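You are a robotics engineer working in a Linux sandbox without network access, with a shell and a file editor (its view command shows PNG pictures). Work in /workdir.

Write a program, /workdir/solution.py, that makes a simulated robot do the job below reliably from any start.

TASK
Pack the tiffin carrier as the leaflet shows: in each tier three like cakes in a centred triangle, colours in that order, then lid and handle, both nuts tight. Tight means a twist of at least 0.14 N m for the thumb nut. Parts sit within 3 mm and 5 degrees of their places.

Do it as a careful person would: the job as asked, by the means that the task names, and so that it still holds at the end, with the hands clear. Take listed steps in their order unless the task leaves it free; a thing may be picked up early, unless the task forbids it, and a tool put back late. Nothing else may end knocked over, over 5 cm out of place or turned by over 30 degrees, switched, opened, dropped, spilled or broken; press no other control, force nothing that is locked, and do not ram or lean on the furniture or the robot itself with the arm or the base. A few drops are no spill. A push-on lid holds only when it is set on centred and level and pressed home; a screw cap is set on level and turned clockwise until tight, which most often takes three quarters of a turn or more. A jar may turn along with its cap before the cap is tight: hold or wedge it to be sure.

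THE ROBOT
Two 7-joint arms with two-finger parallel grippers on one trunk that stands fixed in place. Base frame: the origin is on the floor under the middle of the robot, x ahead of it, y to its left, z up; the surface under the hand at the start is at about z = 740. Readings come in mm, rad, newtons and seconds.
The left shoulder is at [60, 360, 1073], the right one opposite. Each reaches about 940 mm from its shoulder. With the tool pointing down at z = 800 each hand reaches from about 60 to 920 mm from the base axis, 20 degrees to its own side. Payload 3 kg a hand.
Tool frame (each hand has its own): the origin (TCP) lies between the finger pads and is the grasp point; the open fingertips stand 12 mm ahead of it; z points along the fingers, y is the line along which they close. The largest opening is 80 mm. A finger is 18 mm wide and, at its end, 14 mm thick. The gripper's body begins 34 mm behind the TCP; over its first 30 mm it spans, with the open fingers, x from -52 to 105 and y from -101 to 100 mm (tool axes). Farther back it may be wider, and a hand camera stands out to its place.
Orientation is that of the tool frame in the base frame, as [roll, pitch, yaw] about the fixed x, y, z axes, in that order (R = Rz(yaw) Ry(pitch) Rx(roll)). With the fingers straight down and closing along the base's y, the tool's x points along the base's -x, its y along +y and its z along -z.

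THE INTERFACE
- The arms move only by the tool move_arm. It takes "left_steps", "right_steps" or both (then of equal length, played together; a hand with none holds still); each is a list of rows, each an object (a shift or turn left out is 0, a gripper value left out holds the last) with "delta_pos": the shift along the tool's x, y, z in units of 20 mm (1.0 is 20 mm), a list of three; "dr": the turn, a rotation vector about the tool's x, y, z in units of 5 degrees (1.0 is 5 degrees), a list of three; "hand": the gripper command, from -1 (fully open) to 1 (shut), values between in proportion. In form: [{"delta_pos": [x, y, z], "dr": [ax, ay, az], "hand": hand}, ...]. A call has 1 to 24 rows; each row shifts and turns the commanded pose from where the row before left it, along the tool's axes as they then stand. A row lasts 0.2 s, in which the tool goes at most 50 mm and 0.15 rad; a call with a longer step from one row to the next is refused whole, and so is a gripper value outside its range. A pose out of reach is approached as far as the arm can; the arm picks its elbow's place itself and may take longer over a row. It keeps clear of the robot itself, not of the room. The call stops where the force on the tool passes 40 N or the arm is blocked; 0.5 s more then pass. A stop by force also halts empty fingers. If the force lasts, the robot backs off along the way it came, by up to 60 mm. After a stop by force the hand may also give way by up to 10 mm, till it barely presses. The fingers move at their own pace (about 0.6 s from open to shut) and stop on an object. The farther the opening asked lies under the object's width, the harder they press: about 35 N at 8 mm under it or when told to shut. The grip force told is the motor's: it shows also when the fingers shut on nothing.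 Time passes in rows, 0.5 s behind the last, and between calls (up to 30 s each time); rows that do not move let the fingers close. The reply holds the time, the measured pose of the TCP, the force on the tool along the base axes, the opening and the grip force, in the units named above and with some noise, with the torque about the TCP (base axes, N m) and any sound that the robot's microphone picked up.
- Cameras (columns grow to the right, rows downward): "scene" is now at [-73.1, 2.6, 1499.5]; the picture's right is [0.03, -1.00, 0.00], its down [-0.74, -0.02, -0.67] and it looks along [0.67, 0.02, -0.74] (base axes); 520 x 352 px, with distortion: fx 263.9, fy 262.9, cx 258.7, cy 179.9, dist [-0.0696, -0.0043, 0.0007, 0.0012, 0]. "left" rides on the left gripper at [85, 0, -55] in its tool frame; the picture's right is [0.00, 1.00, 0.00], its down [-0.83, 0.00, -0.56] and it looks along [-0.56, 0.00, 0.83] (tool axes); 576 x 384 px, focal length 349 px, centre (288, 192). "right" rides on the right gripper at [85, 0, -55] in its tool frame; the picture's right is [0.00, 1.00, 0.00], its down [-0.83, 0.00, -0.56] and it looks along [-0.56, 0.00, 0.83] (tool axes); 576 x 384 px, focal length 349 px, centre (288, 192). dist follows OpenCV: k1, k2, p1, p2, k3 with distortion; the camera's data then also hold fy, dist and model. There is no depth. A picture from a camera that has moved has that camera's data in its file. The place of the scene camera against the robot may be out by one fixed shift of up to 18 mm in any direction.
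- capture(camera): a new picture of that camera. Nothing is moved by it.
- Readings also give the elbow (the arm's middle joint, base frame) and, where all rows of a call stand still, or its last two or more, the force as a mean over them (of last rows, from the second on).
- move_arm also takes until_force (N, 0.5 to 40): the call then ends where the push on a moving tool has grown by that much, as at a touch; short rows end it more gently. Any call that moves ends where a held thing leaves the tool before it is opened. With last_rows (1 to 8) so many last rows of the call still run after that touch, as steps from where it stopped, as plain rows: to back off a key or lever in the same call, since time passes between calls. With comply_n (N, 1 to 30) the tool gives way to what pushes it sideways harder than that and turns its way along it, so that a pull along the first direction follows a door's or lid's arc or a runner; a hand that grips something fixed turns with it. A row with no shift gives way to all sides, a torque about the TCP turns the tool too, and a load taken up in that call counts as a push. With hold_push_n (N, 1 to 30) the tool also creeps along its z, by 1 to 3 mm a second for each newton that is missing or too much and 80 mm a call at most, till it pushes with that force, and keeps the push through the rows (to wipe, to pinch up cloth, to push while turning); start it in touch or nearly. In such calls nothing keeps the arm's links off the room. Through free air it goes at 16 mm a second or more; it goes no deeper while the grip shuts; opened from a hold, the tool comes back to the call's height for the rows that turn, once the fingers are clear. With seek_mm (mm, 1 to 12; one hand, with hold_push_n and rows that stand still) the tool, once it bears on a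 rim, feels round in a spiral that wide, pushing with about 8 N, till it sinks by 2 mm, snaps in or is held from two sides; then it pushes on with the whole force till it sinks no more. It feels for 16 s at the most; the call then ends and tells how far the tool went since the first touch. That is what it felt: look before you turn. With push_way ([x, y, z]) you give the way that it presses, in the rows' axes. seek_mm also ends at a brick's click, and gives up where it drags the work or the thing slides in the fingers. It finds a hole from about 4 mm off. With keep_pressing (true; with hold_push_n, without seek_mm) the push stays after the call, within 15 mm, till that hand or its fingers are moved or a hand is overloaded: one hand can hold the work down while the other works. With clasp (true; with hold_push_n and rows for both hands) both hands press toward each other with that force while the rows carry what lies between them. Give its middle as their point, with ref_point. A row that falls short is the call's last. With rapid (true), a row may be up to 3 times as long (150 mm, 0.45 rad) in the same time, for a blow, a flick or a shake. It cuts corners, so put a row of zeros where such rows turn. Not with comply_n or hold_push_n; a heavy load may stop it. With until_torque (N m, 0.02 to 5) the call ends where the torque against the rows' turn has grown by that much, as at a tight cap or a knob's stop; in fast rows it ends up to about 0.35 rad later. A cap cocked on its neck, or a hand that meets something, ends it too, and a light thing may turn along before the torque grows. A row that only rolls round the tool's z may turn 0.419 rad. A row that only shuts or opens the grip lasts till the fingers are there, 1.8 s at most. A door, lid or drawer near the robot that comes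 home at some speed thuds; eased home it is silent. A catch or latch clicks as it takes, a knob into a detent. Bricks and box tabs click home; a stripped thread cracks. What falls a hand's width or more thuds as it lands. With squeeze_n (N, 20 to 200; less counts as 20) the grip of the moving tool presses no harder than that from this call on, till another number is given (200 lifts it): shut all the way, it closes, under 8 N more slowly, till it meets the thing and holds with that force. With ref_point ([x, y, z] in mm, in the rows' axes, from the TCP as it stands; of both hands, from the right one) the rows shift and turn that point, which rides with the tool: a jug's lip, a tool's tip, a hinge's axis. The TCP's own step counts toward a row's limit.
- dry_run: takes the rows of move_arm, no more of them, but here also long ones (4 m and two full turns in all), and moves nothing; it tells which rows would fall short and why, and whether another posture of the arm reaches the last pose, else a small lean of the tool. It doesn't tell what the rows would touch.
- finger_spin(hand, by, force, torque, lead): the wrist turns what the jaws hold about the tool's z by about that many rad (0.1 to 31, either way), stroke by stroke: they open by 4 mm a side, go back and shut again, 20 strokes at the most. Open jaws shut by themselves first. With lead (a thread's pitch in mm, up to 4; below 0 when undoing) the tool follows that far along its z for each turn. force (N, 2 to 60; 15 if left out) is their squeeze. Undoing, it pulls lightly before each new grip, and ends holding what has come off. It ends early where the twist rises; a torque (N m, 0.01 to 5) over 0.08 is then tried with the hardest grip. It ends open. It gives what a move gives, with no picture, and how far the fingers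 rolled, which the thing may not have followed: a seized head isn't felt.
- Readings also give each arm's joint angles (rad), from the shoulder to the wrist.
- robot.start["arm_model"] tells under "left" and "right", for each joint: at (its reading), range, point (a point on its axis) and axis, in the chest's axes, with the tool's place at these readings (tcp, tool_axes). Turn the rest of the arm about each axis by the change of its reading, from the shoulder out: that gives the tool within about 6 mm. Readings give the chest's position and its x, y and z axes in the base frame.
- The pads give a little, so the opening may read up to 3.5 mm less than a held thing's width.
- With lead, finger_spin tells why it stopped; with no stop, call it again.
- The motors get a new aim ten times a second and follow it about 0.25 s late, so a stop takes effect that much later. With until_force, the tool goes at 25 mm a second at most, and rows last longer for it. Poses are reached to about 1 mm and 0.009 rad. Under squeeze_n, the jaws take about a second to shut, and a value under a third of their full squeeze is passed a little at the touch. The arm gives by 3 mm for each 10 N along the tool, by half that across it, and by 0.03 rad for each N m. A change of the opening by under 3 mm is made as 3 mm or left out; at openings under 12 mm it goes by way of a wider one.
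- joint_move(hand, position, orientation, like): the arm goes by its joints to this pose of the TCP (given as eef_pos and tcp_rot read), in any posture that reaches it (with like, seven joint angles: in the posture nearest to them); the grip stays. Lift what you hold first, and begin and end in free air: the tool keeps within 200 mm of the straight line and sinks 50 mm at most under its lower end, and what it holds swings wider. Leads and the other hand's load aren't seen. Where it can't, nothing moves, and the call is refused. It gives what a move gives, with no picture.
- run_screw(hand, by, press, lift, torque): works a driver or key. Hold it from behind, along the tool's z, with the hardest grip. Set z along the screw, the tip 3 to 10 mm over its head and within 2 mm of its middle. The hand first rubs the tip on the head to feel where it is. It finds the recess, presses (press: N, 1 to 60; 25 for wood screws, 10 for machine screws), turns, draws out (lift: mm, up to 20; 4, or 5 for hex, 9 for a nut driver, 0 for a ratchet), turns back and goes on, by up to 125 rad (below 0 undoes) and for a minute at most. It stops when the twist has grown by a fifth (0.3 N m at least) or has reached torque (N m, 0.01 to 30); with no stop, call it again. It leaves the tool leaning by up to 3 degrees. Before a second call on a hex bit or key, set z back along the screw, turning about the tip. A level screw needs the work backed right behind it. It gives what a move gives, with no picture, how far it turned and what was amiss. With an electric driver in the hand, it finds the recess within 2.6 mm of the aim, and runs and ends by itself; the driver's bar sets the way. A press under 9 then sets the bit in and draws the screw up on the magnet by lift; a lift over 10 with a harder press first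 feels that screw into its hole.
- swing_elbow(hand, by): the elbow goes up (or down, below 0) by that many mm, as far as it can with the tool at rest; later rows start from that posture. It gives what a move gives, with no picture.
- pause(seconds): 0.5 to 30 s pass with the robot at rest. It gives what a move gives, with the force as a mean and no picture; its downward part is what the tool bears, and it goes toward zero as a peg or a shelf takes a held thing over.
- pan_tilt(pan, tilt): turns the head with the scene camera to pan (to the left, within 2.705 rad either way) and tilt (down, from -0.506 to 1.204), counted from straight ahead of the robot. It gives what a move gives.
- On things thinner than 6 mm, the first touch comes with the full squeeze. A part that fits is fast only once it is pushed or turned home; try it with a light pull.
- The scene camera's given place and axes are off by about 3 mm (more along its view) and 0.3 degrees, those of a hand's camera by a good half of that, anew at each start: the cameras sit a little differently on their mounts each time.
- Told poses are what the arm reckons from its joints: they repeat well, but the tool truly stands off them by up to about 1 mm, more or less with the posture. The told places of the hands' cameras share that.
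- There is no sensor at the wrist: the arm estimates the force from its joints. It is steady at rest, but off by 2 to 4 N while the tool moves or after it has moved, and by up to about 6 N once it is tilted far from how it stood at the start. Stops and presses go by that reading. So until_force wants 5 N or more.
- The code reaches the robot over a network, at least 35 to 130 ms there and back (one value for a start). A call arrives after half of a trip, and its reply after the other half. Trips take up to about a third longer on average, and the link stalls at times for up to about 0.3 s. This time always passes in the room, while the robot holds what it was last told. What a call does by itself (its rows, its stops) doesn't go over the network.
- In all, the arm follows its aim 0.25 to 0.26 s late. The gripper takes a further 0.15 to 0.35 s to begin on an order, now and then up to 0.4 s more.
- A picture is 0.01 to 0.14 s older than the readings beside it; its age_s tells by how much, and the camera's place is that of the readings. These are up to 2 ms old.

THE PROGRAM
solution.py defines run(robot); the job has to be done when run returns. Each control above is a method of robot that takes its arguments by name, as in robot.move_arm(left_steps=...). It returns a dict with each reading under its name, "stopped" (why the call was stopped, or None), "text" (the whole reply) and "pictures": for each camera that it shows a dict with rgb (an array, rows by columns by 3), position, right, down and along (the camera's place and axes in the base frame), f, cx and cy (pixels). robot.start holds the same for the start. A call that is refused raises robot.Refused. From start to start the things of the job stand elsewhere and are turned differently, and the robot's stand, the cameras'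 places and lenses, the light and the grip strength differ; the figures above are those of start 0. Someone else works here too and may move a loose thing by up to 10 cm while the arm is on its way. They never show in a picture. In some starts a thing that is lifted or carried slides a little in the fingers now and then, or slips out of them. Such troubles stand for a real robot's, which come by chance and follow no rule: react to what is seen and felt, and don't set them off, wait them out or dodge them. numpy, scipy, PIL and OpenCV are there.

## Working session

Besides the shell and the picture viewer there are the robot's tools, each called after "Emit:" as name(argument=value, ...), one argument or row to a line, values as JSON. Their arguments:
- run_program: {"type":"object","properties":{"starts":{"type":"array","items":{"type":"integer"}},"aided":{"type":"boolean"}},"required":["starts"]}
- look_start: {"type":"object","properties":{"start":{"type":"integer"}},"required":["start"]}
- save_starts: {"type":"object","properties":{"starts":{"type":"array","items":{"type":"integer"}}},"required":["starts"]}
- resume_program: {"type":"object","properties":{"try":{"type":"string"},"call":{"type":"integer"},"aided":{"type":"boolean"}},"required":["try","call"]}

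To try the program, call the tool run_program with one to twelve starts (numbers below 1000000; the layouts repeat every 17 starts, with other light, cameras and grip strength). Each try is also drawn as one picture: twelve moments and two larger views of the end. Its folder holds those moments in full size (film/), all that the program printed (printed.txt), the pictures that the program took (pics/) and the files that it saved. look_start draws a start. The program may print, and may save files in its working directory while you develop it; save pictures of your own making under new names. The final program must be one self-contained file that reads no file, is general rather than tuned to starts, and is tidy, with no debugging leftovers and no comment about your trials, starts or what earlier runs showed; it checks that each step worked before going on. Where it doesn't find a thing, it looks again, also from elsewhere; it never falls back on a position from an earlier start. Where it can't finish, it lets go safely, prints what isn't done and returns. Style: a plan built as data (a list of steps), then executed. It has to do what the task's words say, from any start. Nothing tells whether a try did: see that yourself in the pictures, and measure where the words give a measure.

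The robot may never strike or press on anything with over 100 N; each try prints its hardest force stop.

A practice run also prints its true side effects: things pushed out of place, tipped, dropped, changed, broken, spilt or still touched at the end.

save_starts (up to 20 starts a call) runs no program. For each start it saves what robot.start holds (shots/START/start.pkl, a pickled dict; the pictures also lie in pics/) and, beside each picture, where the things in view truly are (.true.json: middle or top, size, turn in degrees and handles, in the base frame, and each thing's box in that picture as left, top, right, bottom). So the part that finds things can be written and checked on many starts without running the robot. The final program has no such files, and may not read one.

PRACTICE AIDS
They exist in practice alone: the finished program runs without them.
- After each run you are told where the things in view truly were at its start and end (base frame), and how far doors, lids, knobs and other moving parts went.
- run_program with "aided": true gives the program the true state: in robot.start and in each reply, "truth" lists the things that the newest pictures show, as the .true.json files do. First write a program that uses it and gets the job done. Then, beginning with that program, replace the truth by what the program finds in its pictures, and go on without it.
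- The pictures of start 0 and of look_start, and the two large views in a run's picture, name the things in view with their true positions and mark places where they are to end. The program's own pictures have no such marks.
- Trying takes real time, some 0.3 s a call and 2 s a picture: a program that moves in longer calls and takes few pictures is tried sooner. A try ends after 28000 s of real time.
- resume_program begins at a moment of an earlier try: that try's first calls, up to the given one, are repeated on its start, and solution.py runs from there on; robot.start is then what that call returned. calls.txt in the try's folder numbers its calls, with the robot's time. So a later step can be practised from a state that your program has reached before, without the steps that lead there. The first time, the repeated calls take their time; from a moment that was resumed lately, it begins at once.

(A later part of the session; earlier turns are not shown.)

```bash
cd /workdir; cat dev/p5_room.py; cat dev/p8_plan.py dev/rec.py dev/full.py
```

```text
# ---------------------------------------------------------------- knowing the room

# How far a thing may be off in a fit: sideways, in height, in tilt and in yaw.
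STANDING, CAKE_FREE = (5, 0.5, 0.1, 5), (5, 2, 0.1, 1)
SURVEY = {'left': (450, 170), 'right': (-360, -80)}


def refine(thing, views, screens):
    """Fits a thing that is known to within a few mm; returns whether the views bear it out."""
    views = [view for view in views if view.shows(thing.skin[::20]).mean() > 0.3]
    views = sorted(views, key=lambda view: norm(view.eye - thing.place))[:3]
    if not views:
        return False
    search(thing, views[:1], screens, side=6)
    turned_any_way = thing.kind.period and len(thing.kind.yaws) == 1
    trials = [Thing(thing.kind, thing.pose @ pose(yaw=turn)) for turn in ((0, 60, 120) if turned_any_way else (0,))]
    for trial in trials:
        if thing.kind.period:
            search(trial, views, screens, yaw=32 if turned_any_way else 4)
            search(trial, views[:1], screens, side=2, yaw=4)
        fit({trial: STANDING}, views, screens, view_spread=1.0 if len(views) > 1 else 0.1)
    best = max(trials, key=lambda trial: trial.support)
    thing.pose, thing.support, thing.seen = best.pose, best.support, best.seen
    return thing.confirmed


def sighting(thing, view, screens, side=5.0):
    """A copy of the thing, fitted to one view."""
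    found = Thing(thing.kind, thing.pose)
    search(found, [view], screens, side=side, yaw=2 * bool(thing.kind.period))
    fit({found: STANDING}, [view], screens)
    return found


class Room:
    """The things on the table as last seen, and the moves and looks that keep clear of them."""

    def __init__(self, robot):
        readings = dict(robot.start)
        self.arms = [Arm(robot, side, readings) for side in ('left', 'right')]
        self.things, self.packed, self.table_top = [], [], None

    def one(self, kind):
        for thing in self.things:
            if thing.kind is kind:
                return thing
        raise Trouble(f'the {kind.name} has not been found')

    def loose(self, kind):
        return [thing for thing in self.things if thing.kind is kind and thing not in self.packed]

    def packed_of(self, kind):
        return [thing for thing in self.packed if thing.kind is kind]

    def others(self, *ignored):
        return [thing for thing in self.things if thing not in ignored]

    def cloud(self, *ignored):
        return np.vstack([thing.skin for thing in self.others(*ignored)] + [np.empty((0, 3))])

    def inside_table(self, place):
        """How far the place lies from the table's edge."""
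        return cv2.pointPolygonTest(self.table_top, (float(place[0]), float(place[1])), True)

    def off_tray(self, place):
        """How far the place lies outside the tray's edge."""
        trays = [thing for thing in self.things if thing.kind is TRAY]
        column = [box(*((-half, half) for half in TRAY.shape[0].half[:2]), (-1000, 1000))]
        return min((distance_to(column, carried(inverse(tray.pose), place)) for tray in trays), default=np.inf)

    def on_tray_edge(self, thing):
        """Whether a cake may stand askew, partly on the tray and partly on the table."""
        return thing.kind in CAKES and -4 < self.off_tray(thing.place) < 22 and thing.place[2] < TABLE + 12

    def ground(self, thing):
        """Sets the height of a cake or a loose part to that of what it stands on."""
        if thing in self.packed and thing.kind not in CAKES:
            return
        level = TABLE + TRAY_TOP * np.clip((22 - self.off_tray(thing.place)) / 26, 0, 1) * (thing.kind in (*CAKES, NUT))
        for tier in self.packed:
            if tier.kind in TIERS and thing.kind in CAKES and level_distance(tier.place, thing.place) < 60:
                level = tier.place[2] + TIER_FLOOR
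        thing.pose[2, 3] = level

    @staticmethod
    def clearance(arm, tool, gap, cloud, enough=25.0):
        """The least distance from the hand and forearm to the points, counted up to `enough`."""
        near = carried(inverse(tool), cloud)
        (x, y, z), beyond = np.abs(near.T) - enough, near[:, 2] - enough
        by_fingers = (x < 11) & (y < gap / 2 + 27) & (beyond < 12)
        by_body = (x < 110) & (y < 110) & (beyond < -34)
        near = near[(by_fingers | by_body) & (z < 260)]
        least = distance_to(hand_shape(gap), near).min(initial=enough) if len(near) else enough
        return min(least, arm.forearm_clearance(tool, cloud))

    def travel(self, arm, target):
        """Up, across and down to the target, no higher than it takes to clear everything."""
        cloud = self.cloud(arm.load)

        def free(tool):
            if arm.load:
                near = carried(inverse(tool @ arm.hold), cloud)
                near = near[norm(near) < arm.load.kind.radius + 60]
                if distance_to(arm.load.kind.shape, near).min(initial=np.inf) < 12:
                    return False
            return self.clearance(arm, tool, arm.gap, cloud) > 15

        lowest = min(arm.place[2], target[2, 3])
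        if level_distance(arm.place, place_of(target)) > 40:
            hanging = arm.place[2] - arm.load.skin[:, 2].min() if arm.load else 12
            lowest = max(lowest, TABLE + TIER_RIM + 10 + hanging)
        for height in np.arange(lowest, max(lowest, 1080) + 1, 15):
            start, end = (arm.within_reach(raised(tool, max(0, height - tool[2, 3]))) for tool in (arm.pose, target))
            if all(free(tool) for tool in [end, start, *arm.path(start, end, 25)]):
                break
        corners = [start, end, target]
        way = arm.path(start, end, 25)
        if min(arm.ease(tool) for tool in way) < min(3, arm.ease(start), arm.ease(end)):
            corners[1:1] = [arm.within_reach(tool, 25) for tool in way[len(way) // 4::len(way) // 4 + 1]]
        for corner in corners:
            if norm(twist_between(arm.pose, corner) * (1, 1, 1, 100, 100, 100)) > 2.5:
                arm.move(corner, stride=25 if arm.load else 40)

    def park(self, arm):
        rest = tool_pose((450, 520 * arm.sign, 1110))
        if norm(arm.place - place_of(rest)) > 20:
            self.travel(arm, rest)
        if arm.wound_up:
            arm.unwind()

    def make_way_for(self, arm):
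        self.park(next(other for other in self.arms if other is not arm))

    def nearest_arm(self, place):
        return min(self.arms, key=lambda arm: norm(place - arm.shoulder))

    def look_at(self, arm, target, distance, aside=0.0, lean=-10.0):
        """A view of the target from about that distance and direction, counted from the arm's own side."""
        if arm.wound_up:
            self.park(arm)
        cloud = self.cloud(arm.load)
        changes = itertools.product((0, 40, 80, 140), span(90, 15), span(40, 8))
        for farther, turn, tip in sorted(changes, key=lambda c: 0.4 * c[0] + 0.5 * abs(c[1]) + abs(c[2])):
            tool = viewing_pose(target, distance + farther, arm.bearing_to(target) + aside + turn, lean + tip)
            if abs(lean + tip) < 36 and arm.ease(tool) > 18 and tool[2, 3] > TABLE + 70:
                if self.clearance(arm, tool, 80, cloud) > 20:
                    self.make_way_for(arm)
                    self.travel(arm, tool)
                    if arm.gap < 70 and not arm.load:
                        arm.set_gap(80)
                    return arm.look()
        raise Trouble(f'the {arm.side} hand has no place to look from')

    def recognise(self, kind, chart, known, level=TABLE):
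        """Yields the things of a kind that the chart shows apart from the known ones."""
        def plausible(thing):
            behind = any(thing.place[0] > other.place[0] + 60 for other in known if other.kind is LEAFLET)
            taken = any(other.distance(thing.place + 8 * UP) < 4 for other in known if other.kind is not TRAY)
            return not behind and not taken and self.inside_table(thing.place) > -20

        if not kind.edges:
            yield from chart.find(kind)
            return
        for thing in itertools.islice(filter(plausible, chart.find(kind, level)), STOCK.get(kind, 1) + 3):
            if level == TABLE:
                self.ground(thing)
            height = thing.place[2]
            if refine(thing, chart.views, known):
                thing.pose[2, 3] = height
                yield thing

    def survey(self, shift=(0, 0, 0)):
        """Looks over the whole table and notes all the things that are not packed yet."""
        views = []
        for arm in self.arms:
            self.make_way_for(arm)
            arm.set_gap(80)
            outer, inner = SURVEY[arm.side]
            for x, y, lean in ((470, outer, -18), (700, outer, -8), (680, inner, -8), (470, inner, -18)):
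                self.travel(arm, tool_pose(vec(x, y, 1105) + shift, 0, lean))
                views.append(arm.look())
        self.read_survey(views)

    def read_survey(self, views):
        chart = Chart(views, (260, -800), (1200, 840))
        bare = cv2.erode(np.uint8(chart.layer('table', TABLE) > 0.5), np.ones((5, 5)))
        contour = max(cv2.findContours(bare, cv2.RETR_EXTERNAL, cv2.CHAIN_APPROX_SIMPLE)[0], key=cv2.contourArea)
        self.table_top = np.float32(chart.low + chart.CELL * cv2.convexHull(contour))
        self.things = list(self.packed)
        for kind, count in STOCK.items():
            found = self.recognise(kind, chart, self.things)
            if kind in FALLEN:
                found = itertools.chain(found, self.recognise(FALLEN[kind], chart, self.things))
            for thing in itertools.islice(found, count - len(self.packed_of(kind))):
                self.things.append(thing)

    def missing(self):
        found = Counter(thing.kind.name for thing in self.things)
        return [kind.name for kind, count in STOCK.items() if found[kind.name] < count]

    def locate(self, arm, thing):
        """Finds a loose thing anew, near where it was last seen; returns the view that shows it."""
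        close = 190 + 1.2 * thing.kind.radius
        level = thing.place[2] if thing in self.packed else TABLE
        for distance, aside, lean in ((close, 30, -26), (380, 0, -10), (380, -70, -10)):
            view = self.look_at(arm, thing.place + 10 * UP, distance, aside * arm.sign, lean)
            chart = Chart([view], thing.place - 230, thing.place + 230)
            found = list(self.recognise(thing.kind, chart, self.others(thing), level))
            if found:
                where = min(found, key=lambda other: norm(other.place - thing.place)).pose
                reversed_ends = abs(wrap(yaw_of(where) - yaw_of(thing.pose))) > 90
                thing.pose = where @ pose(yaw=thing.kind.period * reversed_ends)
                return view
        raise Trouble(f'the {thing.kind.name} is not where it was')

    def find_moved(self, view, *ignored):
        """Looks for the loose things that this view should show plainly and does not; returns them."""
        moved = [thing for thing in self.others(*self.packed, *ignored) if thing.kind.edges
                 and view.shows(thing.skin[::10], self.others(thing)).mean() > 0.85
                 and not sighting(thing, view, self.others(thing), side=7).confirmed]
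        for thing in moved:
            LOG('moved?', self.arms[0], thing)  # DEV
            self.locate(self.nearest_arm(thing.place), thing)
        return moved


# ---------------------------------------------------------------- the plan

Step = namedtuple('Step', 'name action arguments', defaults=[()])
TRIANGLE = [26 * toward(angle) + TIER_FLOOR * UP for angle in (90, 210, 330)]
TRIES = 8

PLAN = [
    Step('find the parts', Packer.find_parts),
    Step('gauge the hand cameras', Packer.gauge_cameras),
    Step('stand the frame within reach', Packer.ready_frame),
    Step('green tier onto the rods', Packer.fill, (GREEN_TIER, FRAME, [DISH_FLOOR * UP])),
    Step('three red cakes', Packer.fill, (ANG_KU, GREEN_TIER, TRIANGLE)),
    Step('pink tier onto the rods', Packer.fill, (PINK_TIER, FRAME, [(DISH_FLOOR + TIER_PITCH) * UP])),
    Step('three green cakes', Packer.fill, (PANDAN, PINK_TIER, TRIANGLE)),
    Step('cream tier onto the rods', Packer.fill, (CREAM_TIER, FRAME, [(DISH_FLOOR + 2 * TIER_PITCH) * UP])),
    Step('three yellow cakes', Packer.fill, (APAM, CREAM_TIER, TRIANGLE)),
    Step('lid', Packer.fill, (LID, CREAM_TIER, [TIER_PITCH * UP])),
    Step('handle', Packer.fill, (HANDLE, FRAME, [HANDLE_SEAT * UP])),
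    Step('first thumb nut', Packer.fasten, (HOLES[0],)),
    Step('second thumb nut', Packer.fasten, (HOLES[1],)),
]
LAST_STEP = Step('hands clear', Packer.withdraw)


def carry_out(packer, step):
    """Does a step, taking stock afresh after each setback; returns whether it got done."""
    TAG[0] = step.name  # DEV
    for setbacks in range(TRIES):
        try:
            if setbacks:
                packer.recover()
            step.action(packer, *step.arguments)
            return True
        except Trouble as trouble:
            print(f'{step.name}: {trouble}')
            note('TROUBLE', packer.arms[0].readings['time'], trouble)  # DEV
    return False


def run(robot):
    packer = Packer(robot)
    ROOM.append(packer)  # DEV
    undone = list(itertools.dropwhile(functools.partial(carry_out, packer), PLAN))
    if not carry_out(packer, LAST_STEP):
        undone.append(LAST_STEP)
    print('Not done: ' + ', '.join(step.name for step in undone) if undone else 'The carrier is packed.')


# ---- dev recording
import pickle
np.set_printoptions(suppress=True, precision=2, linewidth=170)
SHOTS = []
TAG = ['']
ROOM = []
def _look(self):
    r = self.robot.capture(camera=self.side)
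    r['state'] = {k: v for k, v in self.readings.items() if k.startswith(('left_', 'right_', 'time'))}
    r['mount'], r['balance'] = self.mount.copy(), self.balance
    r['things'] = [(t.kind.name, t.pose.copy(), t in ROOM[0].packed, t is self.load) for t in ROOM[0].things] if ROOM else []
    SHOTS.append((TAG[0], self.side, r))
    return View(r['pictures'][self.side], self.pose, self.gap, self.mount, self.balance)
Arm.look = _look
def save(): pickle.dump(SHOTS, open('shots.pkl', 'wb'))
def say(arm, tag=''):
    p = arm.pose
    print(arm.side[0], tag, place_of(p), 'h %.2f tilt %.2f' % (heading_of(p), tilt_of(p)), 'F', arm.reading('contact_force'), 'M', arm.reading('moment'), 'gap', arm.gap, 'grip', arm.reading('grip_force'), 't', arm.readings['time'], str(arm.readings['stopped'] or '')[:150])
def truth(robot, name=''):
    return [t for t in robot.capture(camera='scene')['truth'] if name in t['name']]
def show_truth(robot, name=''):
    for t in truth(robot, name): print('   ', {k: v for k, v in t.items() if k not in ('box', 'size')})
NOTES = []
def note(*a): NOTES.append(' '.join(map(str, a)))
def _fmt(x, arm):
    if isinstance(x, Thing):
        h = inverse(arm.pose) @ x.pose
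        return '%s %s yaw %.1f %s tilt %.1f sup %.2f/%d' % (x.kind.name, x.place, yaw_of(x.pose), 'in hand %s' % place_of(h) if norm(place_of(h)) < 120 else '', tilt_of(x.pose), x.support, x.seen)
    return '%.2f' % x if isinstance(x, float) else str(x)
def LOG(tag, arm, *items):
    note('[%d]' % (len(SHOTS) - 1), '%.0fs' % arm.readings['time'], arm.side[0], tag, 'gap %.1f grip %.1f Fz %.1f' % (arm.gap, arm.reading('grip_force'), arm.reading('contact_force')[2]), '\n        '.join(_fmt(x, arm) for x in items))
CALLS = []
_call = Arm.call
def _logged(self, control, **a):
    r = _call(self, control, **a)
    rows = a.get(self.side + '_steps', [])
    CALLS.append('[%d] %.1f %s %s n%d %s %s -> %s h %.1f t %.1f F %s M %s gap %.1f grip %.1f %s' % (len(SHOTS) - 1, r['time'], self.side[0], control, len(rows), [round(40 - 40 * x['hand'], 1) for x in rows if 'hand' in x] or '', {k: v for k, v in a.items() if 'steps' not in k} or '', self.place, heading_of(self.pose), tilt_of(self.pose), self.reading('contact_force'), self.reading('moment'), self.gap, self.reading('grip_force'), (r['stopped'] or '')[:110] + ''.join(' <%s: %s>' % (k, str(v)[:150]) for k, v in r.items() if not k.startswith(('left_', 'right_', 'time', 'chest', 'head', 'stopped', 'text', 'pictures', 'truth')))))
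    return r
Arm.call = _logged
def save():
    pickle.dump(SHOTS, open('shots.pkl', 'wb')); open('notes.txt', 'w').write('\n'.join(NOTES) + '\n'); open('log.txt', 'w').write('\n'.join(CALLS) + '\n')
_run = run
def run(robot):
    try: _run(robot)
    finally: save()
```

```bash
cd /workdir; cat dev/p6_hands.py
```

```text
# ---------------------------------------------------------------- taking and setting down

class Grip(namedtuple('Grip', 'opened shut held released fine rough play')):
    """How a kind of thing is gripped.

    The openings: to come down with, to ask for, the least and most to expect, and to let go with.
    The grasps, as tool poses in the thing's own frame: fine ones to pack it, rough ones only to fetch it.
    The play: how far the thing may slide and turn in the fingers, along and about the tool's axes.
    """

    @property
    def grasps(self):
        return self.fine + self.rough


Stance = namedtuple('Stance', 'cost tool')
Transfer = namedtuple('Transfer', 'cost arm tool gap goal')
Clearing = namedtuple('Clearing', 'cost aim blockers')
FAR_LEANS = (14, 24, -14, -24, -35, -46)
EASY_REACH, ROD_REACH, OVER_RODS, NUT_GRIP, CAKE_DROP = 740.0, 770.0, ROD_TOP + 18, 15.5, 2.0
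AS_IT_LIES, NEARLY_UPRIGHT = pose(), pose(3.4 * UP, roll=-18) @ inverse(ON_ITS_SIDE)


def from_above(height, leans, heading=0.0):
    return [tool_pose((height + min(2.5, 0.1 * abs(lean))) * UP - 0.1 * lean * toward(heading), heading, lean) for lean in leans]


def by_the_wall(radius, height, angles, leans):
    return [tool_pose(radius * toward(side * angle) + (height + 0.1 * abs(lean)) * UP, side * (angle + 90), lean)
            for angle in angles for side in (-1, 1) for lean in leans]


def cake_grip(height):
    off_centre = [shifted(tool, (x, 0, 0)) for x in (-3, 3) for tool in from_above(height, [0])]
    fine, rough = from_above(height, (0, 7, -7)) + off_centre, from_above(height - 1.5, FAR_LEANS)
    return Grip(52, 35.4, (29, 37), 41, fine, rough, (0, 0, 9, 0, 0, 0))


GRIPS = {
    FRAME: Grip(24, 0, (1.2, 7), 24, by_the_wall(63, 21, (45, 70, 90, 110, 135), [0]),
                by_the_wall(63, 21, (45, 70, 90, 110, 135), (14, -14)), None),
    **dict.fromkeys(TIERS, Grip(26, 0, (1.2, 7), 16, by_the_wall(62.5, 37, [63], [0]),
                                by_the_wall(62.5, 37, (45, 81, 99, 135), (0, 14, -14)), (6, 1, 8, 0, 12, 5))),
    LID: Grip(56, 0, (29, 38), 52, from_above(28.5, [0]), from_above(28.5, FAR_LEANS), (6, 0.5, 8, 0, 12, 0)),
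    HANDLE: Grip(80, 0, (69, 77), 80, from_above(27, (0, 14, -14), 90), from_above(27, FAR_LEANS, 90), (6, 0.5, 14, 0, 15, 0)),
    FALLEN_HANDLE: Grip(80, 0, (69, 77), 80, [tool_pose((0, 27, 17.5), 90, -46), tool_pose((0, 27, 17.5), -90, 24)],
                        [tool_pose((0, 27, 16), heading, lean) for heading in (-90, 90) for lean in (0, 14, -14, -30)], None),
    NUT: Grip(44, 0, (21, 29), 33, from_above(NUT_GRIP, [0]), from_above(NUT_GRIP, FAR_LEANS), (6, 0.5, 6, 0, 12, 0)),
    ANG_KU: cake_grip(19), PANDAN: cake_grip(22), APAM: cake_grip(22),
}


def cheapest(choices):
    return min(choices, key=lambda choice: choice.cost, default=None)


class Hands(Room):
    """Chooses arms and grasps, takes things and stands them on the table."""

    def __init__(self, robot):
        super().__init__(robot)
        self.chance, self.restlessness = np.random.default_rng(1), 0.0
        self.site, self.refusals = Thing(CARRIER, pose()), Counter()

    def whim(self):
        """A small random cost after a setback, so that the same choice is not made over and over."""
        return self.chance.uniform(0, self.restlessness)

    @staticmethod
    def reachable(arm, kind, where, grasp):
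        """Yields the tool poses for a grasp, over the turns that leave a thing at `where` looking the same."""
        headroom = carried(where @ grasp, HAND_CORNERS)[:, 2].min() - TABLE
        awkward = tilt_of(grasp) / 4 + 2 * max(0, 14 - headroom) + 2 * norm(grasp[:2, 3]) * (kind in CAKES)
        height = where[2, 3] - TABLE
        rise = max(60, OVER_RODS - height) if height > TRAY_TOP + 1 else 60
        for turn in range(0, 360, kind.period or 10) if headroom > 4 else ():
            tool = where @ pose(yaw=turn) @ grasp
            ease = min(arm.ease(tool), arm.ease(raised(tool, rise)))
            if ease > 1:
                stretch = max(0, 30 - ease) / 2 + 3 * max(0, 6 - ease)
                yield Stance(awkward + stretch + abs(arm.wrist_turn(tool)) / 30 + max(0, -arm.sign * tool[1, 3]) / 50, tool)

    def approaches(self, thing):
        """All the arms and tool poses that could grip the thing if nothing stood around it."""
        return [(arm, stance.tool) for grasp in GRIPS[thing.kind].grasps for arm in self.arms
                for stance in self.reachable(arm, thing.kind, thing.pose, grasp)]

    def movable(self, *ignored):
        return [thing for thing in self.others(*self.packed, *ignored) if thing.kind in GRIPS and thing.kind is not FRAME]

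    def stance(self, arm, kind, where, grasp, gap, cloud):
        """The best tool pose for a grasp that keeps clear of the points, or None."""
        choices = [Stance(cost + self.whim(), tool) for cost, tool in self.reachable(arm, kind, where, grasp)]
        cloud = np.vstack([cloud, carried(where, kind.skin[kind.skin[:, 2] > TIER_RIM + 10])])
        cloud = cloud[(level_distance(cloud, place_of(where)) < 300) | (cloud[:, 2] > TABLE + 30)]
        clear = []
        for cost, tool in sorted(choices, key=lambda choice: choice.cost):
            if not clear or cost < cheapest(clear).cost:
                room = self.clearance(arm, tool, gap, cloud, enough=12)
                if room > 1.0:
                    clear.append(Stance(cost + 2 * (12 - room), tool))
        return cheapest(clear)

    def picks(self, thing, where, grasps, *gone):
        """Yields the ways to grip a thing that stands at `where`, with the fingers less wide if need be."""
        grip, cloud = GRIPS[thing.kind], self.cloud(thing, *gone)
        for arm, grasp in itertools.product(self.arms, grasps):
            for penalty, gap in ((0, grip.opened), (30, grip.released)):
                pick = self.stance(arm, thing.kind, where, grasp, gap, cloud)
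                if pick:
                    yield Transfer(pick.cost + penalty, arm, pick.tool, gap, None)
                    break

    def transfer(self, thing, where, goals, grasps, avoid=()):
        """The best way from `where` to the first of the goals that the thing can be taken to, or None."""
        picks = sorted(self.picks(thing, where, grasps), key=lambda pick: pick.cost)
        picks = [pick for arm in self.arms for pick in [pick for pick in picks if pick.arm is arm][:8]]
        cloud = np.vstack([self.cloud(thing), *avoid])
        for goal in goals if picks else ():
            ways = []
            for pick in picks:
                grasp = inverse(where) @ pick.tool
                put = self.stance(pick.arm, thing.kind, goal, grasp, GRIPS[thing.kind].released, cloud)
                if put:
                    ways.append(pick._replace(cost=pick.cost + put.cost, goal=put.tool @ inverse(grasp)))
            if ways:
                return cheapest(ways)
        return None

    def free_spots(self, thing, arms):
        """Yields poses on the bare table within reach of these arms, roomy and near ones first."""
        grid = np.array([(x, y, TABLE) for x in range(360, 860, 20) for y in range(-700, 701, 20)])
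        reach = np.max([level_distance(grid, arm.shoulder) for arm in arms], 0)
        taken = cKDTree(np.vstack([self.cloud(thing), self.site.skin])[:, :2])
        inside = np.array([self.inside_table(spot) for spot in grid]) - min(thing.kind.radius, 65)
        strain = np.maximum(0, 220 - level_distance(grid, self.site.place)) + np.maximum(0, reach - EASY_REACH + 40)
        foot, spots = np.unique((thing.kind.skin * (1, 1, 0) / 12).round() * 12, axis=0), []
        for turn in range(0, thing.kind.period or 1, 45):
            yaw = yaw_of(thing.pose) + turn
            covered = grid[:, None] + carried(pose(yaw=yaw), foot)
            room = np.minimum(taken.query(covered[..., :2], distance_upper_bound=70)[0].min(1), inside)
            cost = level_distance(grid, thing.place) + 3 * strain - 6 * np.minimum(room, 70)
            spots += [(cost[k], grid[k], yaw) for k in np.flatnonzero((room > 16) & (reach < EASY_REACH + 60))]
        tried = []
        for _, place, yaw in sorted(spots, key=lambda spot: spot[0]):
            if all(norm(place - other) > 35 or yaw != turned for other, turned in tried):
                tried.append((place, yaw))
                yield pose(place, yaw)

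    def hover(self, way, thing, earlier_view):
        """Measures the thing once more from just above it; returns whether it is still there."""
        arm, screens = way.arm, self.others(thing)
        self.make_way_for(arm)
        self.travel(arm, raised(way.tool, 50))
        arm.set_gap(way.gap)
        view = arm.look()
        found = sighting(thing, view, screens)
        LOG('under', arm, thing, found)  # DEV
        if not found.confirmed:
            return False
        if thing.kind in CAKES and level_distance(found.place, thing.place) < 5:
            fit({found: CAKE_FREE}, [view, earlier_view], screens, view_spread=0.15)
        elif norm(found.place - thing.place) < 3:
            fit({found: STANDING}, [view, earlier_view], screens, view_spread=0.3)
        thing.pose = found.pose
        self.ground(thing)
        return True

    def take(self, thing, plan):
        """Finds the thing and grips it by the way that plan() gives; returns that way, or None if there is none."""
        way = plan()
        for looked_before in range(5):
            arm, known = way.arm if way else self.nearest_arm(thing.place), thing.place
            view = self.locate(arm, thing)
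            if self.find_moved(view, thing) or not looked_before or norm(thing.place - known) > 6:
                way = plan()
            else:
                way = way._replace(tool=shifted(way.tool, thing.place - known))
            if not way:
                return None
            grasp = inverse(thing.pose) @ way.tool
            if way.arm is arm and self.hover(way, thing, view):
                self.close_on(arm, thing, thing.pose @ grasp)
                LOG('taken', arm, thing, way.cost)  # DEV
                return way
        raise Trouble(f'the {thing.kind.name} is not under the hand')

    def close_on(self, arm, thing, tool):
        # The frame's rim is so low that the inner finger has to feel its way down onto the floor of the dish.
        short = 3 if thing.kind is FRAME else 0
        arm.settle(raised(tool, 28), within=1.0)
        if arm.press(raised(tool, short), 8):
            raise Trouble(f'the fingers met something above the {thing.kind.name}')
        arm.settle(raised(tool, short), within=0.8)
        if short and arm.press(raised(tool, -6), 6, stride=1.0):
            arm.move(raised(arm.pose, 0.8))
        (arm.pinch if thing.kind in CAKES else arm.set_gap)(GRIPS[thing.kind].shut)
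        arm.take_up(thing)
        if thing.kind in CAKES:
            arm.hold[1, 3] = 0
        self.check_grip(arm)

    @staticmethod
    def has_load(arm):
        """Whether the load is still in the hand; a cake may press so faintly that only a picture tells."""
        least, most = GRIPS[arm.load.kind].held
        if not least < arm.gap < most:
            return False
        return arm.holding or arm.load.kind in CAKES and sighting(arm.load, arm.look(), (), side=3).confirmed

    def check_grip(self, arm):
        if not self.has_load(arm):
            raise Trouble(f'the {arm.load.kind.name} is not in the hand')

    def lift(self, arm):
        arm.move(raised(arm.pose, 25), stride=10)
        self.check_grip(arm)

    def lower(self, arm, goal):
        """Lowers the load until it rests at the goal; a cake is too soft to be pressed down, and stops just short."""
        tool = goal @ inverse(arm.hold)
        if arm.load.kind in CAKES:
            arm.settle(raised(tool, CAKE_DROP + 6))
            arm.settle(raised(tool, CAKE_DROP))
        elif not arm.press(raised(tool, 8), 10, stride=5):
            arm.settle(raised(tool, 8))
            arm.press(raised(tool, -8), 6, stride=1.5)

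    @staticmethod
    def let_go(arm):
        released, arm.load = GRIPS[arm.load.kind].released, None
        arm.set_gap(released)
        arm.move(raised(arm.pose, 45), stride=12)

    def clear_way(self, thing, lanes):
        """If other loose things keep the hands from the thing, sets the fewest of them aside.

        `lanes` holds, for each thing that waits its turn, a measure of how well points keep out of the way to it.
        """
        near = self.movable(thing, *lanes)
        fixed, best = self.cloud(thing, *near), Clearing(np.inf, None, [])
        for arm, tool in self.approaches(thing):
            lane = functools.partial(self.clearance, arm, tool, GRIPS[thing.kind].opened)
            if best.cost and lane(fixed) > 3:
                blockers = [other for other in near if lane(other.skin) < 4]
                cost = sum(other.kind.radius + 100 * self.refusals[other.kind] + 10 * self.whim() for other in blockers)
                best = cheapest([best, Clearing(cost and cost + 5 * max(0, 12 - arm.ease(tool)), lane, blockers)])
        for other in sorted(best.blockers, key=lambda other: other.place[0]):
            if best.aim(other.skin) < 4:
                self.set_aside(other, {**lanes, thing: best.aim})

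    def set_aside(self, thing, lanes, suits=None, attitude=AS_IT_LIES):
        """Stands the thing on a free spot that suits the purpose, where the carrier will not hem it in."""
        def suitable(spot):
            clear = all(lane(carried(spot, thing.kind.skin)) > 12 for lane in lanes.values())
            return clear and (not suits or suits(spot))

        def spots():
            pickers = {pick.arm for pick in self.picks(thing, thing.pose, grasps)}
            for arms in [[arm] for arm in self.arms if arm in pickers] + [self.arms]:
                yield from itertools.islice(filter(suitable, self.free_spots(thing, arms)), 40)

        def plan():
            return self.transfer(thing, thing.pose, (spot @ attitude for spot in spots()), grasps, [self.site.skin])

        self.clear_way(thing, lanes)
        grasps = GRIPS[thing.kind].grasps if attitude is AS_IT_LIES else GRIPS[thing.kind].fine
        way = plan()
        if way:
            self.find_moved(self.look_at(way.arm, place_of(way.goal), 380))
        way = self.take(thing, plan)
        if not way:
            self.refusals[thing.kind] += 1
            raise Trouble(f'there is no way to fetch the {thing.kind.name}')
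        self.lift(way.arm)
        self.stand(way.arm, way.goal)

    def stand_up(self, fallen, kind):
        """Tips a thing that lies on its side so far back that it drops onto its foot when let go."""
        def tippable(where):
            return any(self.picks(fallen, where, GRIPS[fallen.kind].fine))

        if not tippable(fallen.pose):
            self.set_aside(fallen, {}, suits=tippable)
        self.set_aside(fallen, {}, attitude=NEARLY_UPRIGHT)
        standing = Thing(kind, levelled(fallen.pose @ ON_ITS_SIDE))
        self.things = [*self.others(fallen), standing]
        self.ground(standing)
        self.locate(self.nearest_arm(standing.place), standing)

    def stand(self, arm, goal):
        self.travel(arm, raised(goal @ inverse(arm.hold), 25))
        self.check_grip(arm)
        self.lower(arm, goal)
        self.let_go(arm)

    def free_hand(self, arm):
        """Stands whatever the hand still carries on the table, and takes the hand out of the way."""
        load = arm.load
        if load and load.place[2] > TABLE + TRAY_TOP + 2 and (arm.holding or self.has_load(arm)):
            arm.move(raised(arm.pose, 15), stride=5)
            spots = (self.stance(arm, load.kind, spot, inverse(arm.hold), GRIPS[load.kind].released, self.cloud(load))
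                     for spot in self.free_spots(load, [arm]))
            spot = next(filter(None, spots), None)
            if spot:
                self.stand(arm, spot.tool @ arm.hold)
        arm.load = None
        if arm.holding or load and load.kind in CAKES:
            arm.set_gap(arm.gap + 9)
        self.park(arm)

    def withdraw(self):
        for arm in sorted(self.arms, key=lambda arm: arm.place[2]):
            self.free_hand(arm)

    def calibrate(self, arm, thing):
        """Finds how the camera truly sits on the hand, by viewing a thing from several sides."""
        screens, middle = self.others(thing), thing.place + thing.kind.height / 3 * UP
        views = [self.look_at(arm, middle, 270, aside * arm.sign, lean)
                 for aside, lean in ((80, -12), (0, 15), (0, -25), (-90, -12), (-175, -12))]
        sightings = [sighting(thing, view, screens, side=10) for view in views]
        correction = fit({thing: STANDING}, views, screens, view_spread=0.3, mount_spread=2,
                         drifts=[thing.place - seen.place for seen in sightings])
        if thing.support < 0.75:
            raise Trouble(f'the views of the {thing.kind.name} do not agree')
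        arm.mount = arm.mount + correction
        LOG('mount', arm, arm.mount * [1, 1, 1, 57.3, 57.3, 57.3], thing)  # DEV


# ---------------------------------------------------------------- making room for the carrier

RODS = FRAME.skin[FRAME.skin[:, 2] > DISH_RIM + 1]
FRAME_OUTLINE = np.vstack([circle(65, 0, 36), *(circle(14, 0, 8, (x, 0)) for x in HOLES)])


def effort(start, end):
    """How far the frame's rim travels from one pose to another."""
    return norm(twist_between(start, end) * (1, 1, 0, 0, 0, 90))


def slide_poses(start, end):
    twist = twist_between(start, end)
    return [nudged(start, share * twist) for share in np.linspace(0, 1, int(effort(start, end) / 20) + 2)]


def track_of(start, end):
    """Points on the table that the frame passes over."""
    return np.vstack([carried(where, FRAME_OUTLINE) for where in slide_poses(start, end)])[:, :2]


def goals_around(start):
    return [shifted(start, (x, y, 0)) @ pose(yaw=turn)
            for x in range(-300, 61, 20) for y in range(-360, 361, 20) for turn in (0, -45, 45, -90, 90)]


class Site(Hands):
    """Slides the frame, which is too heavy to be carried by its rim, to where the hands can work on it."""

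    def within_grasp(self, thing):
        """A search for a lane by which a hand gets at the thing past given points, other loose things apart."""
        gap, fixed = GRIPS[thing.kind].opened, self.cloud(self.one(FRAME), *self.movable())
        lanes = [functools.partial(self.clearance, arm, tool, gap) for arm, tool in self.approaches(thing)]

        def lane_past(points):
            found = next((lane for lane in lanes if lane(points) > 8 and lane(fixed) > 3), None)
            lanes.sort(key=lambda lane: lane is not found)
            return found
        return lane_past

    def strain_at(self, site):
        """How much the arms would have to stretch for a carrier at this site."""
        centre, *rods = carried(site, [(x, 0, 0) for x in (0, *HOLES)])
        near, far = sorted(level_distance(centre, arm.shoulder) for arm in self.arms)
        rod = max(min(level_distance(rod, arm.shoulder) for arm in self.arms) for rod in rods)
        return 8 * max(0, far - EASY_REACH) + 15 * max(0, rod - ROD_REACH, near - EASY_REACH)

    def slide_grip(self, goal, gone=(), margin=1.0):
        """The best grip that slides the frame all the way to the goal, once some things are gone; or None."""
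        frame = self.one(FRAME)
        cloud, poses = self.cloud(frame, *gone), slide_poses(frame.pose, goal)

        def leads_there(pick):
            arm, tools = pick.arm, [where @ inverse(frame.pose) @ pick.tool for where in poses]
            if np.abs(np.diff([arm.wrist_turn(tool) for tool in tools])).max() > 90 or min(map(arm.ease, tools)) < 2 * margin:
                return False
            return all(self.clearance(arm, tool, pick.gap, np.vstack([cloud, carried(where, RODS)])) > margin
                       for tool, where in zip(tools, poses))

        picks = self.picks(frame, frame.pose, GRIPS[FRAME].grasps, *gone)
        return next(filter(leads_there, sorted(picks, key=lambda pick: pick.cost + tilt_of(pick.tool))), None)

    def plan_slide(self, lanes_past, strain, drawback):
        """The best goal for the frame and the things on its track; strain(goal) and drawback(goal, those things) add to the cost."""
        frame, best = self.one(FRAME), Clearing(np.inf, self.one(FRAME).pose, [])
        feet = {thing: cKDTree(thing.skin[:, :2]) for thing in self.others(frame)}
        yielding = {thing for thing, lane_past in lanes_past.items() if lane_past(frame.skin)}
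        margins = {thing: min(foot.query(track_of(frame.pose, frame.pose))[0].min() - 1, 30 if thing in yielding else 14)
                   for thing, foot in feet.items()}
        goals = goals_around(frame.pose)
        efforts = np.array([effort(frame.pose, goal) for goal in goals])
        costs = efforts / 2 + 60 * (efforts > 1) + [strain(goal) + 10 * self.whim() for goal in goals]
        for cost, goal in sorted(zip(costs, goals), key=lambda choice: choice[0]):
            if cost >= best.cost:
                break
            track = track_of(frame.pose, goal)
            blockers = [thing for thing, foot in feet.items() if foot.query(track, distance_upper_bound=30)[0].min() < margins[thing]]
            cost += sum(100 + 300 * self.refusals[thing.kind] for thing in blockers)
            if cost < best.cost and set(blockers) <= yielding and self.inside_table(place_of(goal)) > 100:
                cost += drawback(goal, blockers)
                if cost < best.cost and (effort(frame.pose, goal) < 1 or self.slide_grip(goal, blockers, margin=3.5)):
                    best = Clearing(cost, goal, blockers)
        return best

    def plan_detour(self, lanes_past):
        """A slide to where neither the tray nor the leaflet stands between the frame and a good site."""
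        frame = self.one(FRAME)
        fixtures = cKDTree(self.cloud(frame, *self.movable())[:, :2])

        def passable(start, end):
            return fixtures.query(track_of(start, end), distance_upper_bound=30)[0].min() > 20

        sites = sorted(goals_around(frame.pose), key=lambda site: self.strain_at(site) + effort(frame.pose, site) / 2)
        site = next((site for site in sites if passable(site, site)), frame.pose)
        return self.plan_slide(lanes_past, lambda _: 0, lambda goal, _: 0 if passable(goal, site) else np.inf)

    def slide_frame(self, slide, lanes):
        frame, start = self.one(FRAME), self.one(FRAME).pose
        if effort(start, slide.aim) < 1:
            return
        track = cKDTree(track_of(start, slide.aim))

        def off_track(points):
            return track.query(points[:, :2])[0].min() - 30

        for thing in sorted(slide.blockers, key=lambda thing: thing.place[0]):
            if off_track(thing.skin) < 0:
                self.set_aside(thing, {**lanes, frame: off_track})
        way = self.take(frame, lambda: self.slide_grip(slide.aim) if effort(start, frame.pose) < 10 else None)
        if not way or min(off_track(thing.skin) for thing in self.others(frame)) < -28:
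            raise Trouble('the frame cannot be slid as planned')
        for where in slide_poses(frame.pose, slide.aim):
            way.arm.move(raised(where, 0.5) @ inverse(way.arm.hold), stride=8)
        self.let_go(way.arm)
        self.locate(way.arm, frame)

    def make_room(self):
        """Chooses the carrier's site and slides the frame there, having fetched what the carrier would hem in."""
        frame = self.one(FRAME)

        def hemmed_in(site, gone):
            carrier = carried(site, CARRIER.skin)
            return [thing for thing, lane_past in lanes_past.items()
                    if thing not in gone and not lane_past(carrier) and lane_past(carrier[:0])]

        def burden(site, gone):
            return sum(100 if lanes_past[thing](frame.skin) else 400 for thing in hemmed_in(site, gone))

        for rounds_left in range(9, -1, -1):
            lanes_past = {thing: self.within_grasp(thing) for thing in self.movable()}
            slide = self.plan_slide(lanes_past, self.strain_at, burden)
            if rounds_left and self.strain_at(slide.aim) > 250:
                detour = self.plan_detour(lanes_past)
                if effort(frame.pose, detour.aim) > 1:
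                    self.slide_frame(detour, {})
                    continue
            self.site = Thing(CARRIER, slide.aim)
            thing = min(hemmed_in(slide.aim, slide.blockers), key=lambda thing: not lanes_past[thing](frame.skin), default=None)
            if not thing or not rounds_left:
                break
            lane_past = lanes_past[thing]
            siding = self.plan_slide(lanes_past, lambda _: 0, lambda goal, _: 0 if lane_past(carried(goal, FRAME.skin)) else np.inf)
            self.slide_frame(siding, {thing: lane_past(carried(siding.aim, FRAME.skin))})
            self.set_aside(thing, {})
        self.slide_frame(slide, {})
```

```bash
cd /workdir; cat dev/p7_pack.py
```

```text
# ---------------------------------------------------------------- packing

# How far a thing may be off in a fit: a part of the carrier, one just set down, one in the hand.
NUDGED, JUST_SET, CAKE_SET = (1.5, 0.4, 0.1, 0.5), (3, 2, 1, 2), (3, 0.02, 0.1, 1)
IN_HAND, CAKE_IN_HAND = (2, 2, 1.5, 3), (0.02, 3, 0.1, 1)
THREADING_TRIES = [(0, 0, 0)] * 3 + [(1.3, 0, 0), (-1.3, 0, 0), (0, 1.3, 0), (0, -1.3, 0)]
STROKE, TIGHT, TIGHT_ENOUGH = 114.0, 0.2, 0.16


class Packer(Site):
    """Builds the carrier up, one part at a time."""

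    def __init__(self, robot):
        super().__init__(robot)
        self.retakes = Counter()

    def find_parts(self):
        for shift in ((0, 0, 0), (-40, 60, -30), (30, -70, 10)):
            self.survey(vec(*shift))
            if self.packed:
                self.find_carrier()
            if not self.missing():
                return
        raise Trouble('not found: ' + ', '.join(self.missing()))

    def gauge_cameras(self):
        for arm in self.arms:
            big = [thing for thing in self.things if thing.kind in (FRAME, *TIERS)]
            self.calibrate(arm, min(big, key=lambda thing: level_distance(thing.place, arm.shoulder) + 50 * self.whim()))

    def ready_frame(self):
        self.make_room()
        frame = self.one(FRAME)
        for arm in self.arms:
            self.calibrate(arm, frame)
        if toward(yaw_of(frame.pose) + 90)[0] < 0:
            frame.pose = frame.pose @ pose(yaw=180)
        self.packed, self.site = [frame], Thing(CARRIER, frame.pose)

    def find_carrier(self):
        """Finds the carrier anew, and any cake that has fallen into its top tier."""
        top = self.carrier()[-1]
        arm = self.nearest_arm(top.place)
        views = [self.look_at(arm, top.place + 30 * UP, 300, aside * arm.sign, -25) for aside in (10, -80)]
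        chart = Chart(views, top.place - 200, top.place + 200)
        found = next(self.recognise(top.kind, chart, self.others(*self.packed), top.place[2]), None)
        if found:
            self.follow(top, found.pose)
        for kind in CAKES if top.kind in TIERS else ():
            for cake in self.recognise(kind, chart, self.things, top.place[2] + TIER_FLOOR):
                if kind.name in self.missing() and level_distance(cake.place, top.place) < 50:
                    self.things.append(cake)
                    self.packed.append(cake)
        self.inspect(arm)

    def recover(self):
        """Frees both hands and takes stock afresh; an empty frame may have to be drawn near again."""
        self.restlessness = 3.0
        self.withdraw()
        unfilled = len(self.packed) == 1
        if unfilled:
            self.packed = []
        self.find_parts()
        for kind, fallen_kind in FALLEN.items():
            for fallen in self.loose(fallen_kind):
                self.stand_up(fallen, kind)
        if unfilled:
            self.ready_frame()

    def carrier(self):
        """The parts by which the carrier's place is told: the frame, the top of the stack and the handle."""
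        stack = sorted((thing for thing in self.packed if thing.kind in (*TIERS, LID)), key=lambda part: part.place[2])
        return [self.one(FRAME), *stack[-1:], *self.packed_of(HANDLE)]

    def follow(self, part, where, but=()):
        """Shifts and turns the packed things over the table so that this part comes to `where`."""
        turn = wrap(yaw_of(where) - yaw_of(part.pose), 180) if part.kind.period else 0
        change = pose(place_of(where) * (1, 1, 0), turn) @ pose(-part.place * (1, 1, 0))
        for thing in self.packed:
            if thing not in but:
                thing.pose = change @ thing.pose

    def centre_frame(self, part):
        """Takes the frame, of which little shows, to stand right under a part that its rods hold."""
        frame = self.one(FRAME)
        self.follow(frame, pose(part.place, yaw_of((part if part.kind.period else frame).pose)), but=self.others(frame))

    def fit_carrier(self, views, fresh=()):
        """Measures the carrier anew, together with fresh parts that have just been set on it."""
        parts = [part for part in self.carrier() if part not in fresh]
        frame, top = parts[0], parts[-1]
        if level_distance(frame.place, top.place) > (4 if top.kind is LID else 2.5):
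            self.centre_frame(top)
        shift = common_shift(parts, views[0], self.things, side=7)
        if norm(shift) > 1.2:
            self.follow(top, shifted(top.pose, shift))
        if self.packed_of(NUT) and len(views) > 1:
            # Tightening a nut may have turned the handle against the frame.
            fit({top: JUST_SET}, views, self.others(top), view_spread=0.2)
            self.centre_frame(top)
            search(frame, views, self.others(frame), side=1.5, yaw=1)
        for thing in fresh:
            if thing.kind in CAKES:
                self.ground(thing)
            search(thing, views[:1], self.others(thing), side=6)
        freedom = {**dict.fromkeys(parts, NUDGED), **{thing: CAKE_SET if thing.kind in CAKES else JUST_SET for thing in fresh}}
        before = Thing(top.kind, top.pose)
        fit(freedom, views, self.others(*freedom), view_spread=0.2)
        self.follow(before, top.pose, but=freedom)
        LOG('carrier', self.arms[0], *freedom)  # DEV
        if not max(parts, key=lambda part: part.seen).confirmed:
            raise Trouble('the carrier is not where it was')

    def inspect(self, arm, fresh=()):
        top = self.carrier()[-1].place * (1, 1, 0.5) + (TABLE + ROD_TOP) / 2 * UP
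        self.fit_carrier([self.look_at(arm, top, 230, aside * arm.sign, -22) for aside in (10, -80)], fresh)

    def sight_load(self, arm):
        """Measures how the load sits in the fingers; returns the view and how far the load had tipped."""
        self.check_grip(arm)
        view, load = arm.look(), arm.load
        kept, slid = Thing(load.kind, load.pose), Thing(load.kind, load.pose)
        search_in_hand(slid, view, GRIPS[load.kind].play)
        for trial in (kept, slid):
            fit({trial: CAKE_IN_HAND if load.kind in CAKES else IN_HAND}, [view])
        best = slid if slid.seen > 1.15 * kept.seen else kept
        LOG('sight', arm, load, kept, slid)  # DEV
        if not best.confirmed:
            raise Trouble(f'the {load.kind.name} cannot be made out in the hand')
        tipped = math.degrees(norm(twist_between(load.pose, best.pose)[3:]))
        load.pose = best.pose
        arm.take_up(load)
        return view, tipped

    def thread(self, arm, over_seat):
        """Gets the load's holes over the tips of the rods, taking aim anew and a little aside after each miss."""
        load = arm.load
        meeting = ROD_TOP - (EAR_UNDER if load.kind in TIERS else 0)

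        def sunk(depth):
            return arm.place[2] < over_seat(meeting - depth)[2, 3]

        for misses, aside in enumerate(THREADING_TRIES):
            if misses > 1 and load.kind is NUT:
                # A rod hardly shows against the handle, so the later tries go by the hole round it.
                self.centre_frame(self.one(HANDLE))
            aside = carried(pose(yaw=heading_of(arm.pose)), aside)
            arm.settle(shifted(over_seat(meeting + 7), aside), within=0.45)
            LOG('aligned', arm, twist_between(arm.pose, over_seat(meeting + 7)) * [1, 1, 1, 57, 57, 57])  # DEV
            caught = arm.press(shifted(over_seat(meeting - 9), aside), 6 if load.kind is NUT else 8, stride=2)
            level = self.sight_load(arm)[1] < 2.5
            LOG('engaged', arm, caught, load)  # DEV
            if level and load.kind is not NUT and not caught:
                return
            if level and load.kind is NUT and caught:
                if not sunk(3.1):
                    # A turn under a light push lets the nut find the thread, which then holds it.
                    turned = arm.pose @ pose(yaw=math.copysign(40, arm.wrist_turn(arm.pose)))
                    arm.play(arm.rows(turned, stride=16) + [{}], hold_push_n=6)
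                    LOG('twisted', arm, load)  # DEV
                if sunk(2):
                    return
            arm.move(over_seat(meeting + 18), stride=8)
            self.fit_carrier([self.sight_load(arm)[0]])
        raise Trouble(f'the {load.kind.name} does not go onto the rods')

    def put(self, arm, base, seat):
        """Brings the load over its seat, aligns it by sight and lowers it there."""
        load, frame = arm.load, self.one(FRAME)

        def over_seat(height):
            goal = levelled(base.pose) @ seat
            return raised(goal, frame.place[2] + height - goal[2, 3]) @ inverse(arm.hold)

        self.travel(arm, over_seat(OVER_RODS))
        self.fit_carrier([self.sight_load(arm)[0]])
        if load.kind.period or load.kind is NUT:
            self.thread(arm, over_seat)
        else:
            arm.settle(over_seat(ROD_TOP + 4), within=0.8)
            arm.move(over_seat(base.place[2] - frame.place[2] + TIER_RIM + 12), stride=15)
            self.fit_carrier([self.sight_load(arm)[0]])
        if load.kind is not NUT:
            self.lower(arm, levelled(base.pose) @ seat)
        LOG('seated', arm, carried(inverse(base.pose), load.place))  # DEV
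        self.let_go(arm)
        load.pose = levelled(base.pose) @ pose(place_of(seat))
        self.packed.append(load)

    def bring(self, things, base, seats):
        """Takes the handiest of these things to the handiest of these seats; returns the arm that did it."""
        kind = things[0].kind

        def way_from(where, thing, seat):
            goal = raised(levelled(base.pose) @ pose(seat), CAKE_DROP * (kind in CAKES))
            return self.transfer(thing, where, [goal], GRIPS[kind].fine)

        def direct_way(thing, seat):
            return None if self.on_tray_edge(thing) else way_from(thing.pose, thing, seat)

        thing, seat = min(itertools.product(things, seats), key=lambda pair: getattr(direct_way(*pair), 'cost', np.inf))
        for _ in range(4):
            way = direct_way(thing, seat)
            if way and (kind.period or kind is NUT):
                self.inspect(way.arm)
            way = way and self.take(thing, lambda: direct_way(thing, seat))
            if way:
                self.packed = [other for other in self.packed if other is not thing]
                self.lift(way.arm)
                self.put(way.arm, base, pose(seat, yaw_of(way.goal) - yaw_of(base.pose)))
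                return way.arm
            if thing in self.packed:
                break
            LOG('staging', self.arms[0], thing)  # DEV
            self.clear_way(thing, {})
            if not direct_way(thing, seat):
                self.set_aside(thing, {}, suits=lambda spot: way_from(spot, thing, seat))
        raise Trouble(f'no arm can pack the {kind.name}')

    def fill(self, kind, base_kind, seats):
        """Brings things of a kind to their seats on the base until each seat is seen to be filled."""
        base = self.one(base_kind)

        def sits(thing, seat):
            miss = carried(inverse(levelled(base.pose)), thing.place) - seat
            tolerance = 4.5 if kind.period else min(3.0, 2.2 + 0.4 * self.retakes[thing])
            return thing.confirmed and norm(miss[:2]) < tolerance and abs(miss[2]) < 2.5 and tilt_of(thing.pose) < 3

        placed = self.packed_of(kind)
        if placed:
            self.inspect(self.nearest_arm(base.place), placed)
        for _ in range(len(seats) + 5):
            strays = [thing for thing in placed if not any(sits(thing, seat) for seat in seats)]
            empty = [seat for seat in seats if not any(sits(thing, seat) for thing in placed)]
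            LOG('fill', self.arms[0], kind.name, [np.round(carried(inverse(levelled(base.pose)), t.place), 1).tolist() for t in placed], len(strays))  # DEV
            if not empty:
                return
            if strays:
                empty = [min(empty, key=lambda seat: norm(carried(base.pose, seat) - strays[0].place))]
                self.retakes[strays[0]] += 1
            arm = self.bring(strays[:1] or self.loose(kind), base, empty)
            placed = self.packed_of(kind)
            self.inspect(arm, placed)
        raise Trouble(f'a {kind.name} does not stay in its place')

    def sight_nut(self, arm, nut, tool):
        """Measures a nut, and the carrier that may have turned along with it; returns its height over the handle."""
        views, handle, known = [], self.one(HANDLE), nut.place
        for turn in (STROKE, 0):
            self.travel(arm, raised(tool @ pose(yaw=turn), 45))
            views.append(arm.look())
        search(nut, views, side=7)
        turned = Thing(HANDLE, shifted(handle.pose, nut.place - known))
        search(turned, views, [nut], yaw=30, pivot=nut.place)
        search(turned, views, [nut], side=2, yaw=1)
        fit({nut: (3, 5, 1, 1), turned: JUST_SET}, views, view_spread=0.2)
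        LOG('nut', arm, nut, turned)  # DEV
        if not nut.confirmed:
            self.packed.remove(nut)
        if not (nut.confirmed and turned.confirmed):
            raise Trouble('the thumb nut is not seen on its rod')
        self.follow(handle, turned.pose, but=[nut])
        return nut.place[2] - turned.place[2] - BAR_TOP

    def screw_down(self, arm, nut, grasp, turns):
        """Turns a nut stroke by stroke until it stalls twice running; after so many turns it must be down."""
        start, turned, stalls = nut.pose, 0.0, 0
        while stalls < 2:
            if turned > turns + 2:
                raise Trouble('the thumb nut does not grow tight')
            arm.move(grasp())
            reply = arm.call('finger_spin', hand=arm.side, by=math.radians(STROKE), lead=THREAD_PITCH,
                             torque=TIGHT if turned < turns + 0.5 else TIGHT_ENOUGH)
            LOG('stroke', arm, reply['fingers rolled'], reply['stopped'])  # DEV
            if reply['stopped'] and 'twist' not in reply['stopped']:
                raise Trouble(f'the thumb nut cannot be turned: {reply["stopped"]}')
            stalls = stalls + 1 if reply['stopped'] else 0
            turned += reply['fingers rolled'] / math.tau
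            nut.pose = raised(start, -THREAD_PITCH * min(turned, turns - 1))

    def fasten(self, x):
        """Sets a nut on the rod at x and turns it tight, in strokes that keep the fingers off the handle."""
        frame = self.one(FRAME)

        def nut_on_rod():
            rod = carried(frame.pose, (x, 0, 0))
            return next((nut for nut in self.packed_of(NUT) if level_distance(nut.place, rod) < 20), None)

        def stroke_start(heading):
            return tool_pose(nut.place + NUT_GRIP * UP, heading + STROKE / 2)

        if not nut_on_rod():
            self.bring(self.loose(NUT), frame, [vec(x, 0, NUT_START)])
        nut = nut_on_rod()
        arm, heading = max(itertools.product(self.arms, (yaw_of(frame.pose), yaw_of(frame.pose) + 180)),
                           key=lambda way: min(way[0].ease(stroke_start(way[1] - turn)) for turn in (0, STROKE / 2, STROKE)))
        grasp = functools.partial(stroke_start, heading)
        self.make_way_for(arm)
        arm.set_gap(GRIPS[NUT].opened)
        height = self.sight_nut(arm, nut, grasp())
        arm.settle(raised(grasp(), 15), within=0.8)
        if arm.press(grasp(), 8):
            raise Trouble('the fingers met something above the thumb nut')
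        arm.settle(grasp())
        self.screw_down(arm, nut, grasp, height / THREAD_PITCH)
        arm.move(raised(arm.pose, 45), stride=12)
        if self.sight_nut(arm, nut, grasp()) > 2.5:
            raise Trouble('the thumb nut is not down on the handle')
```

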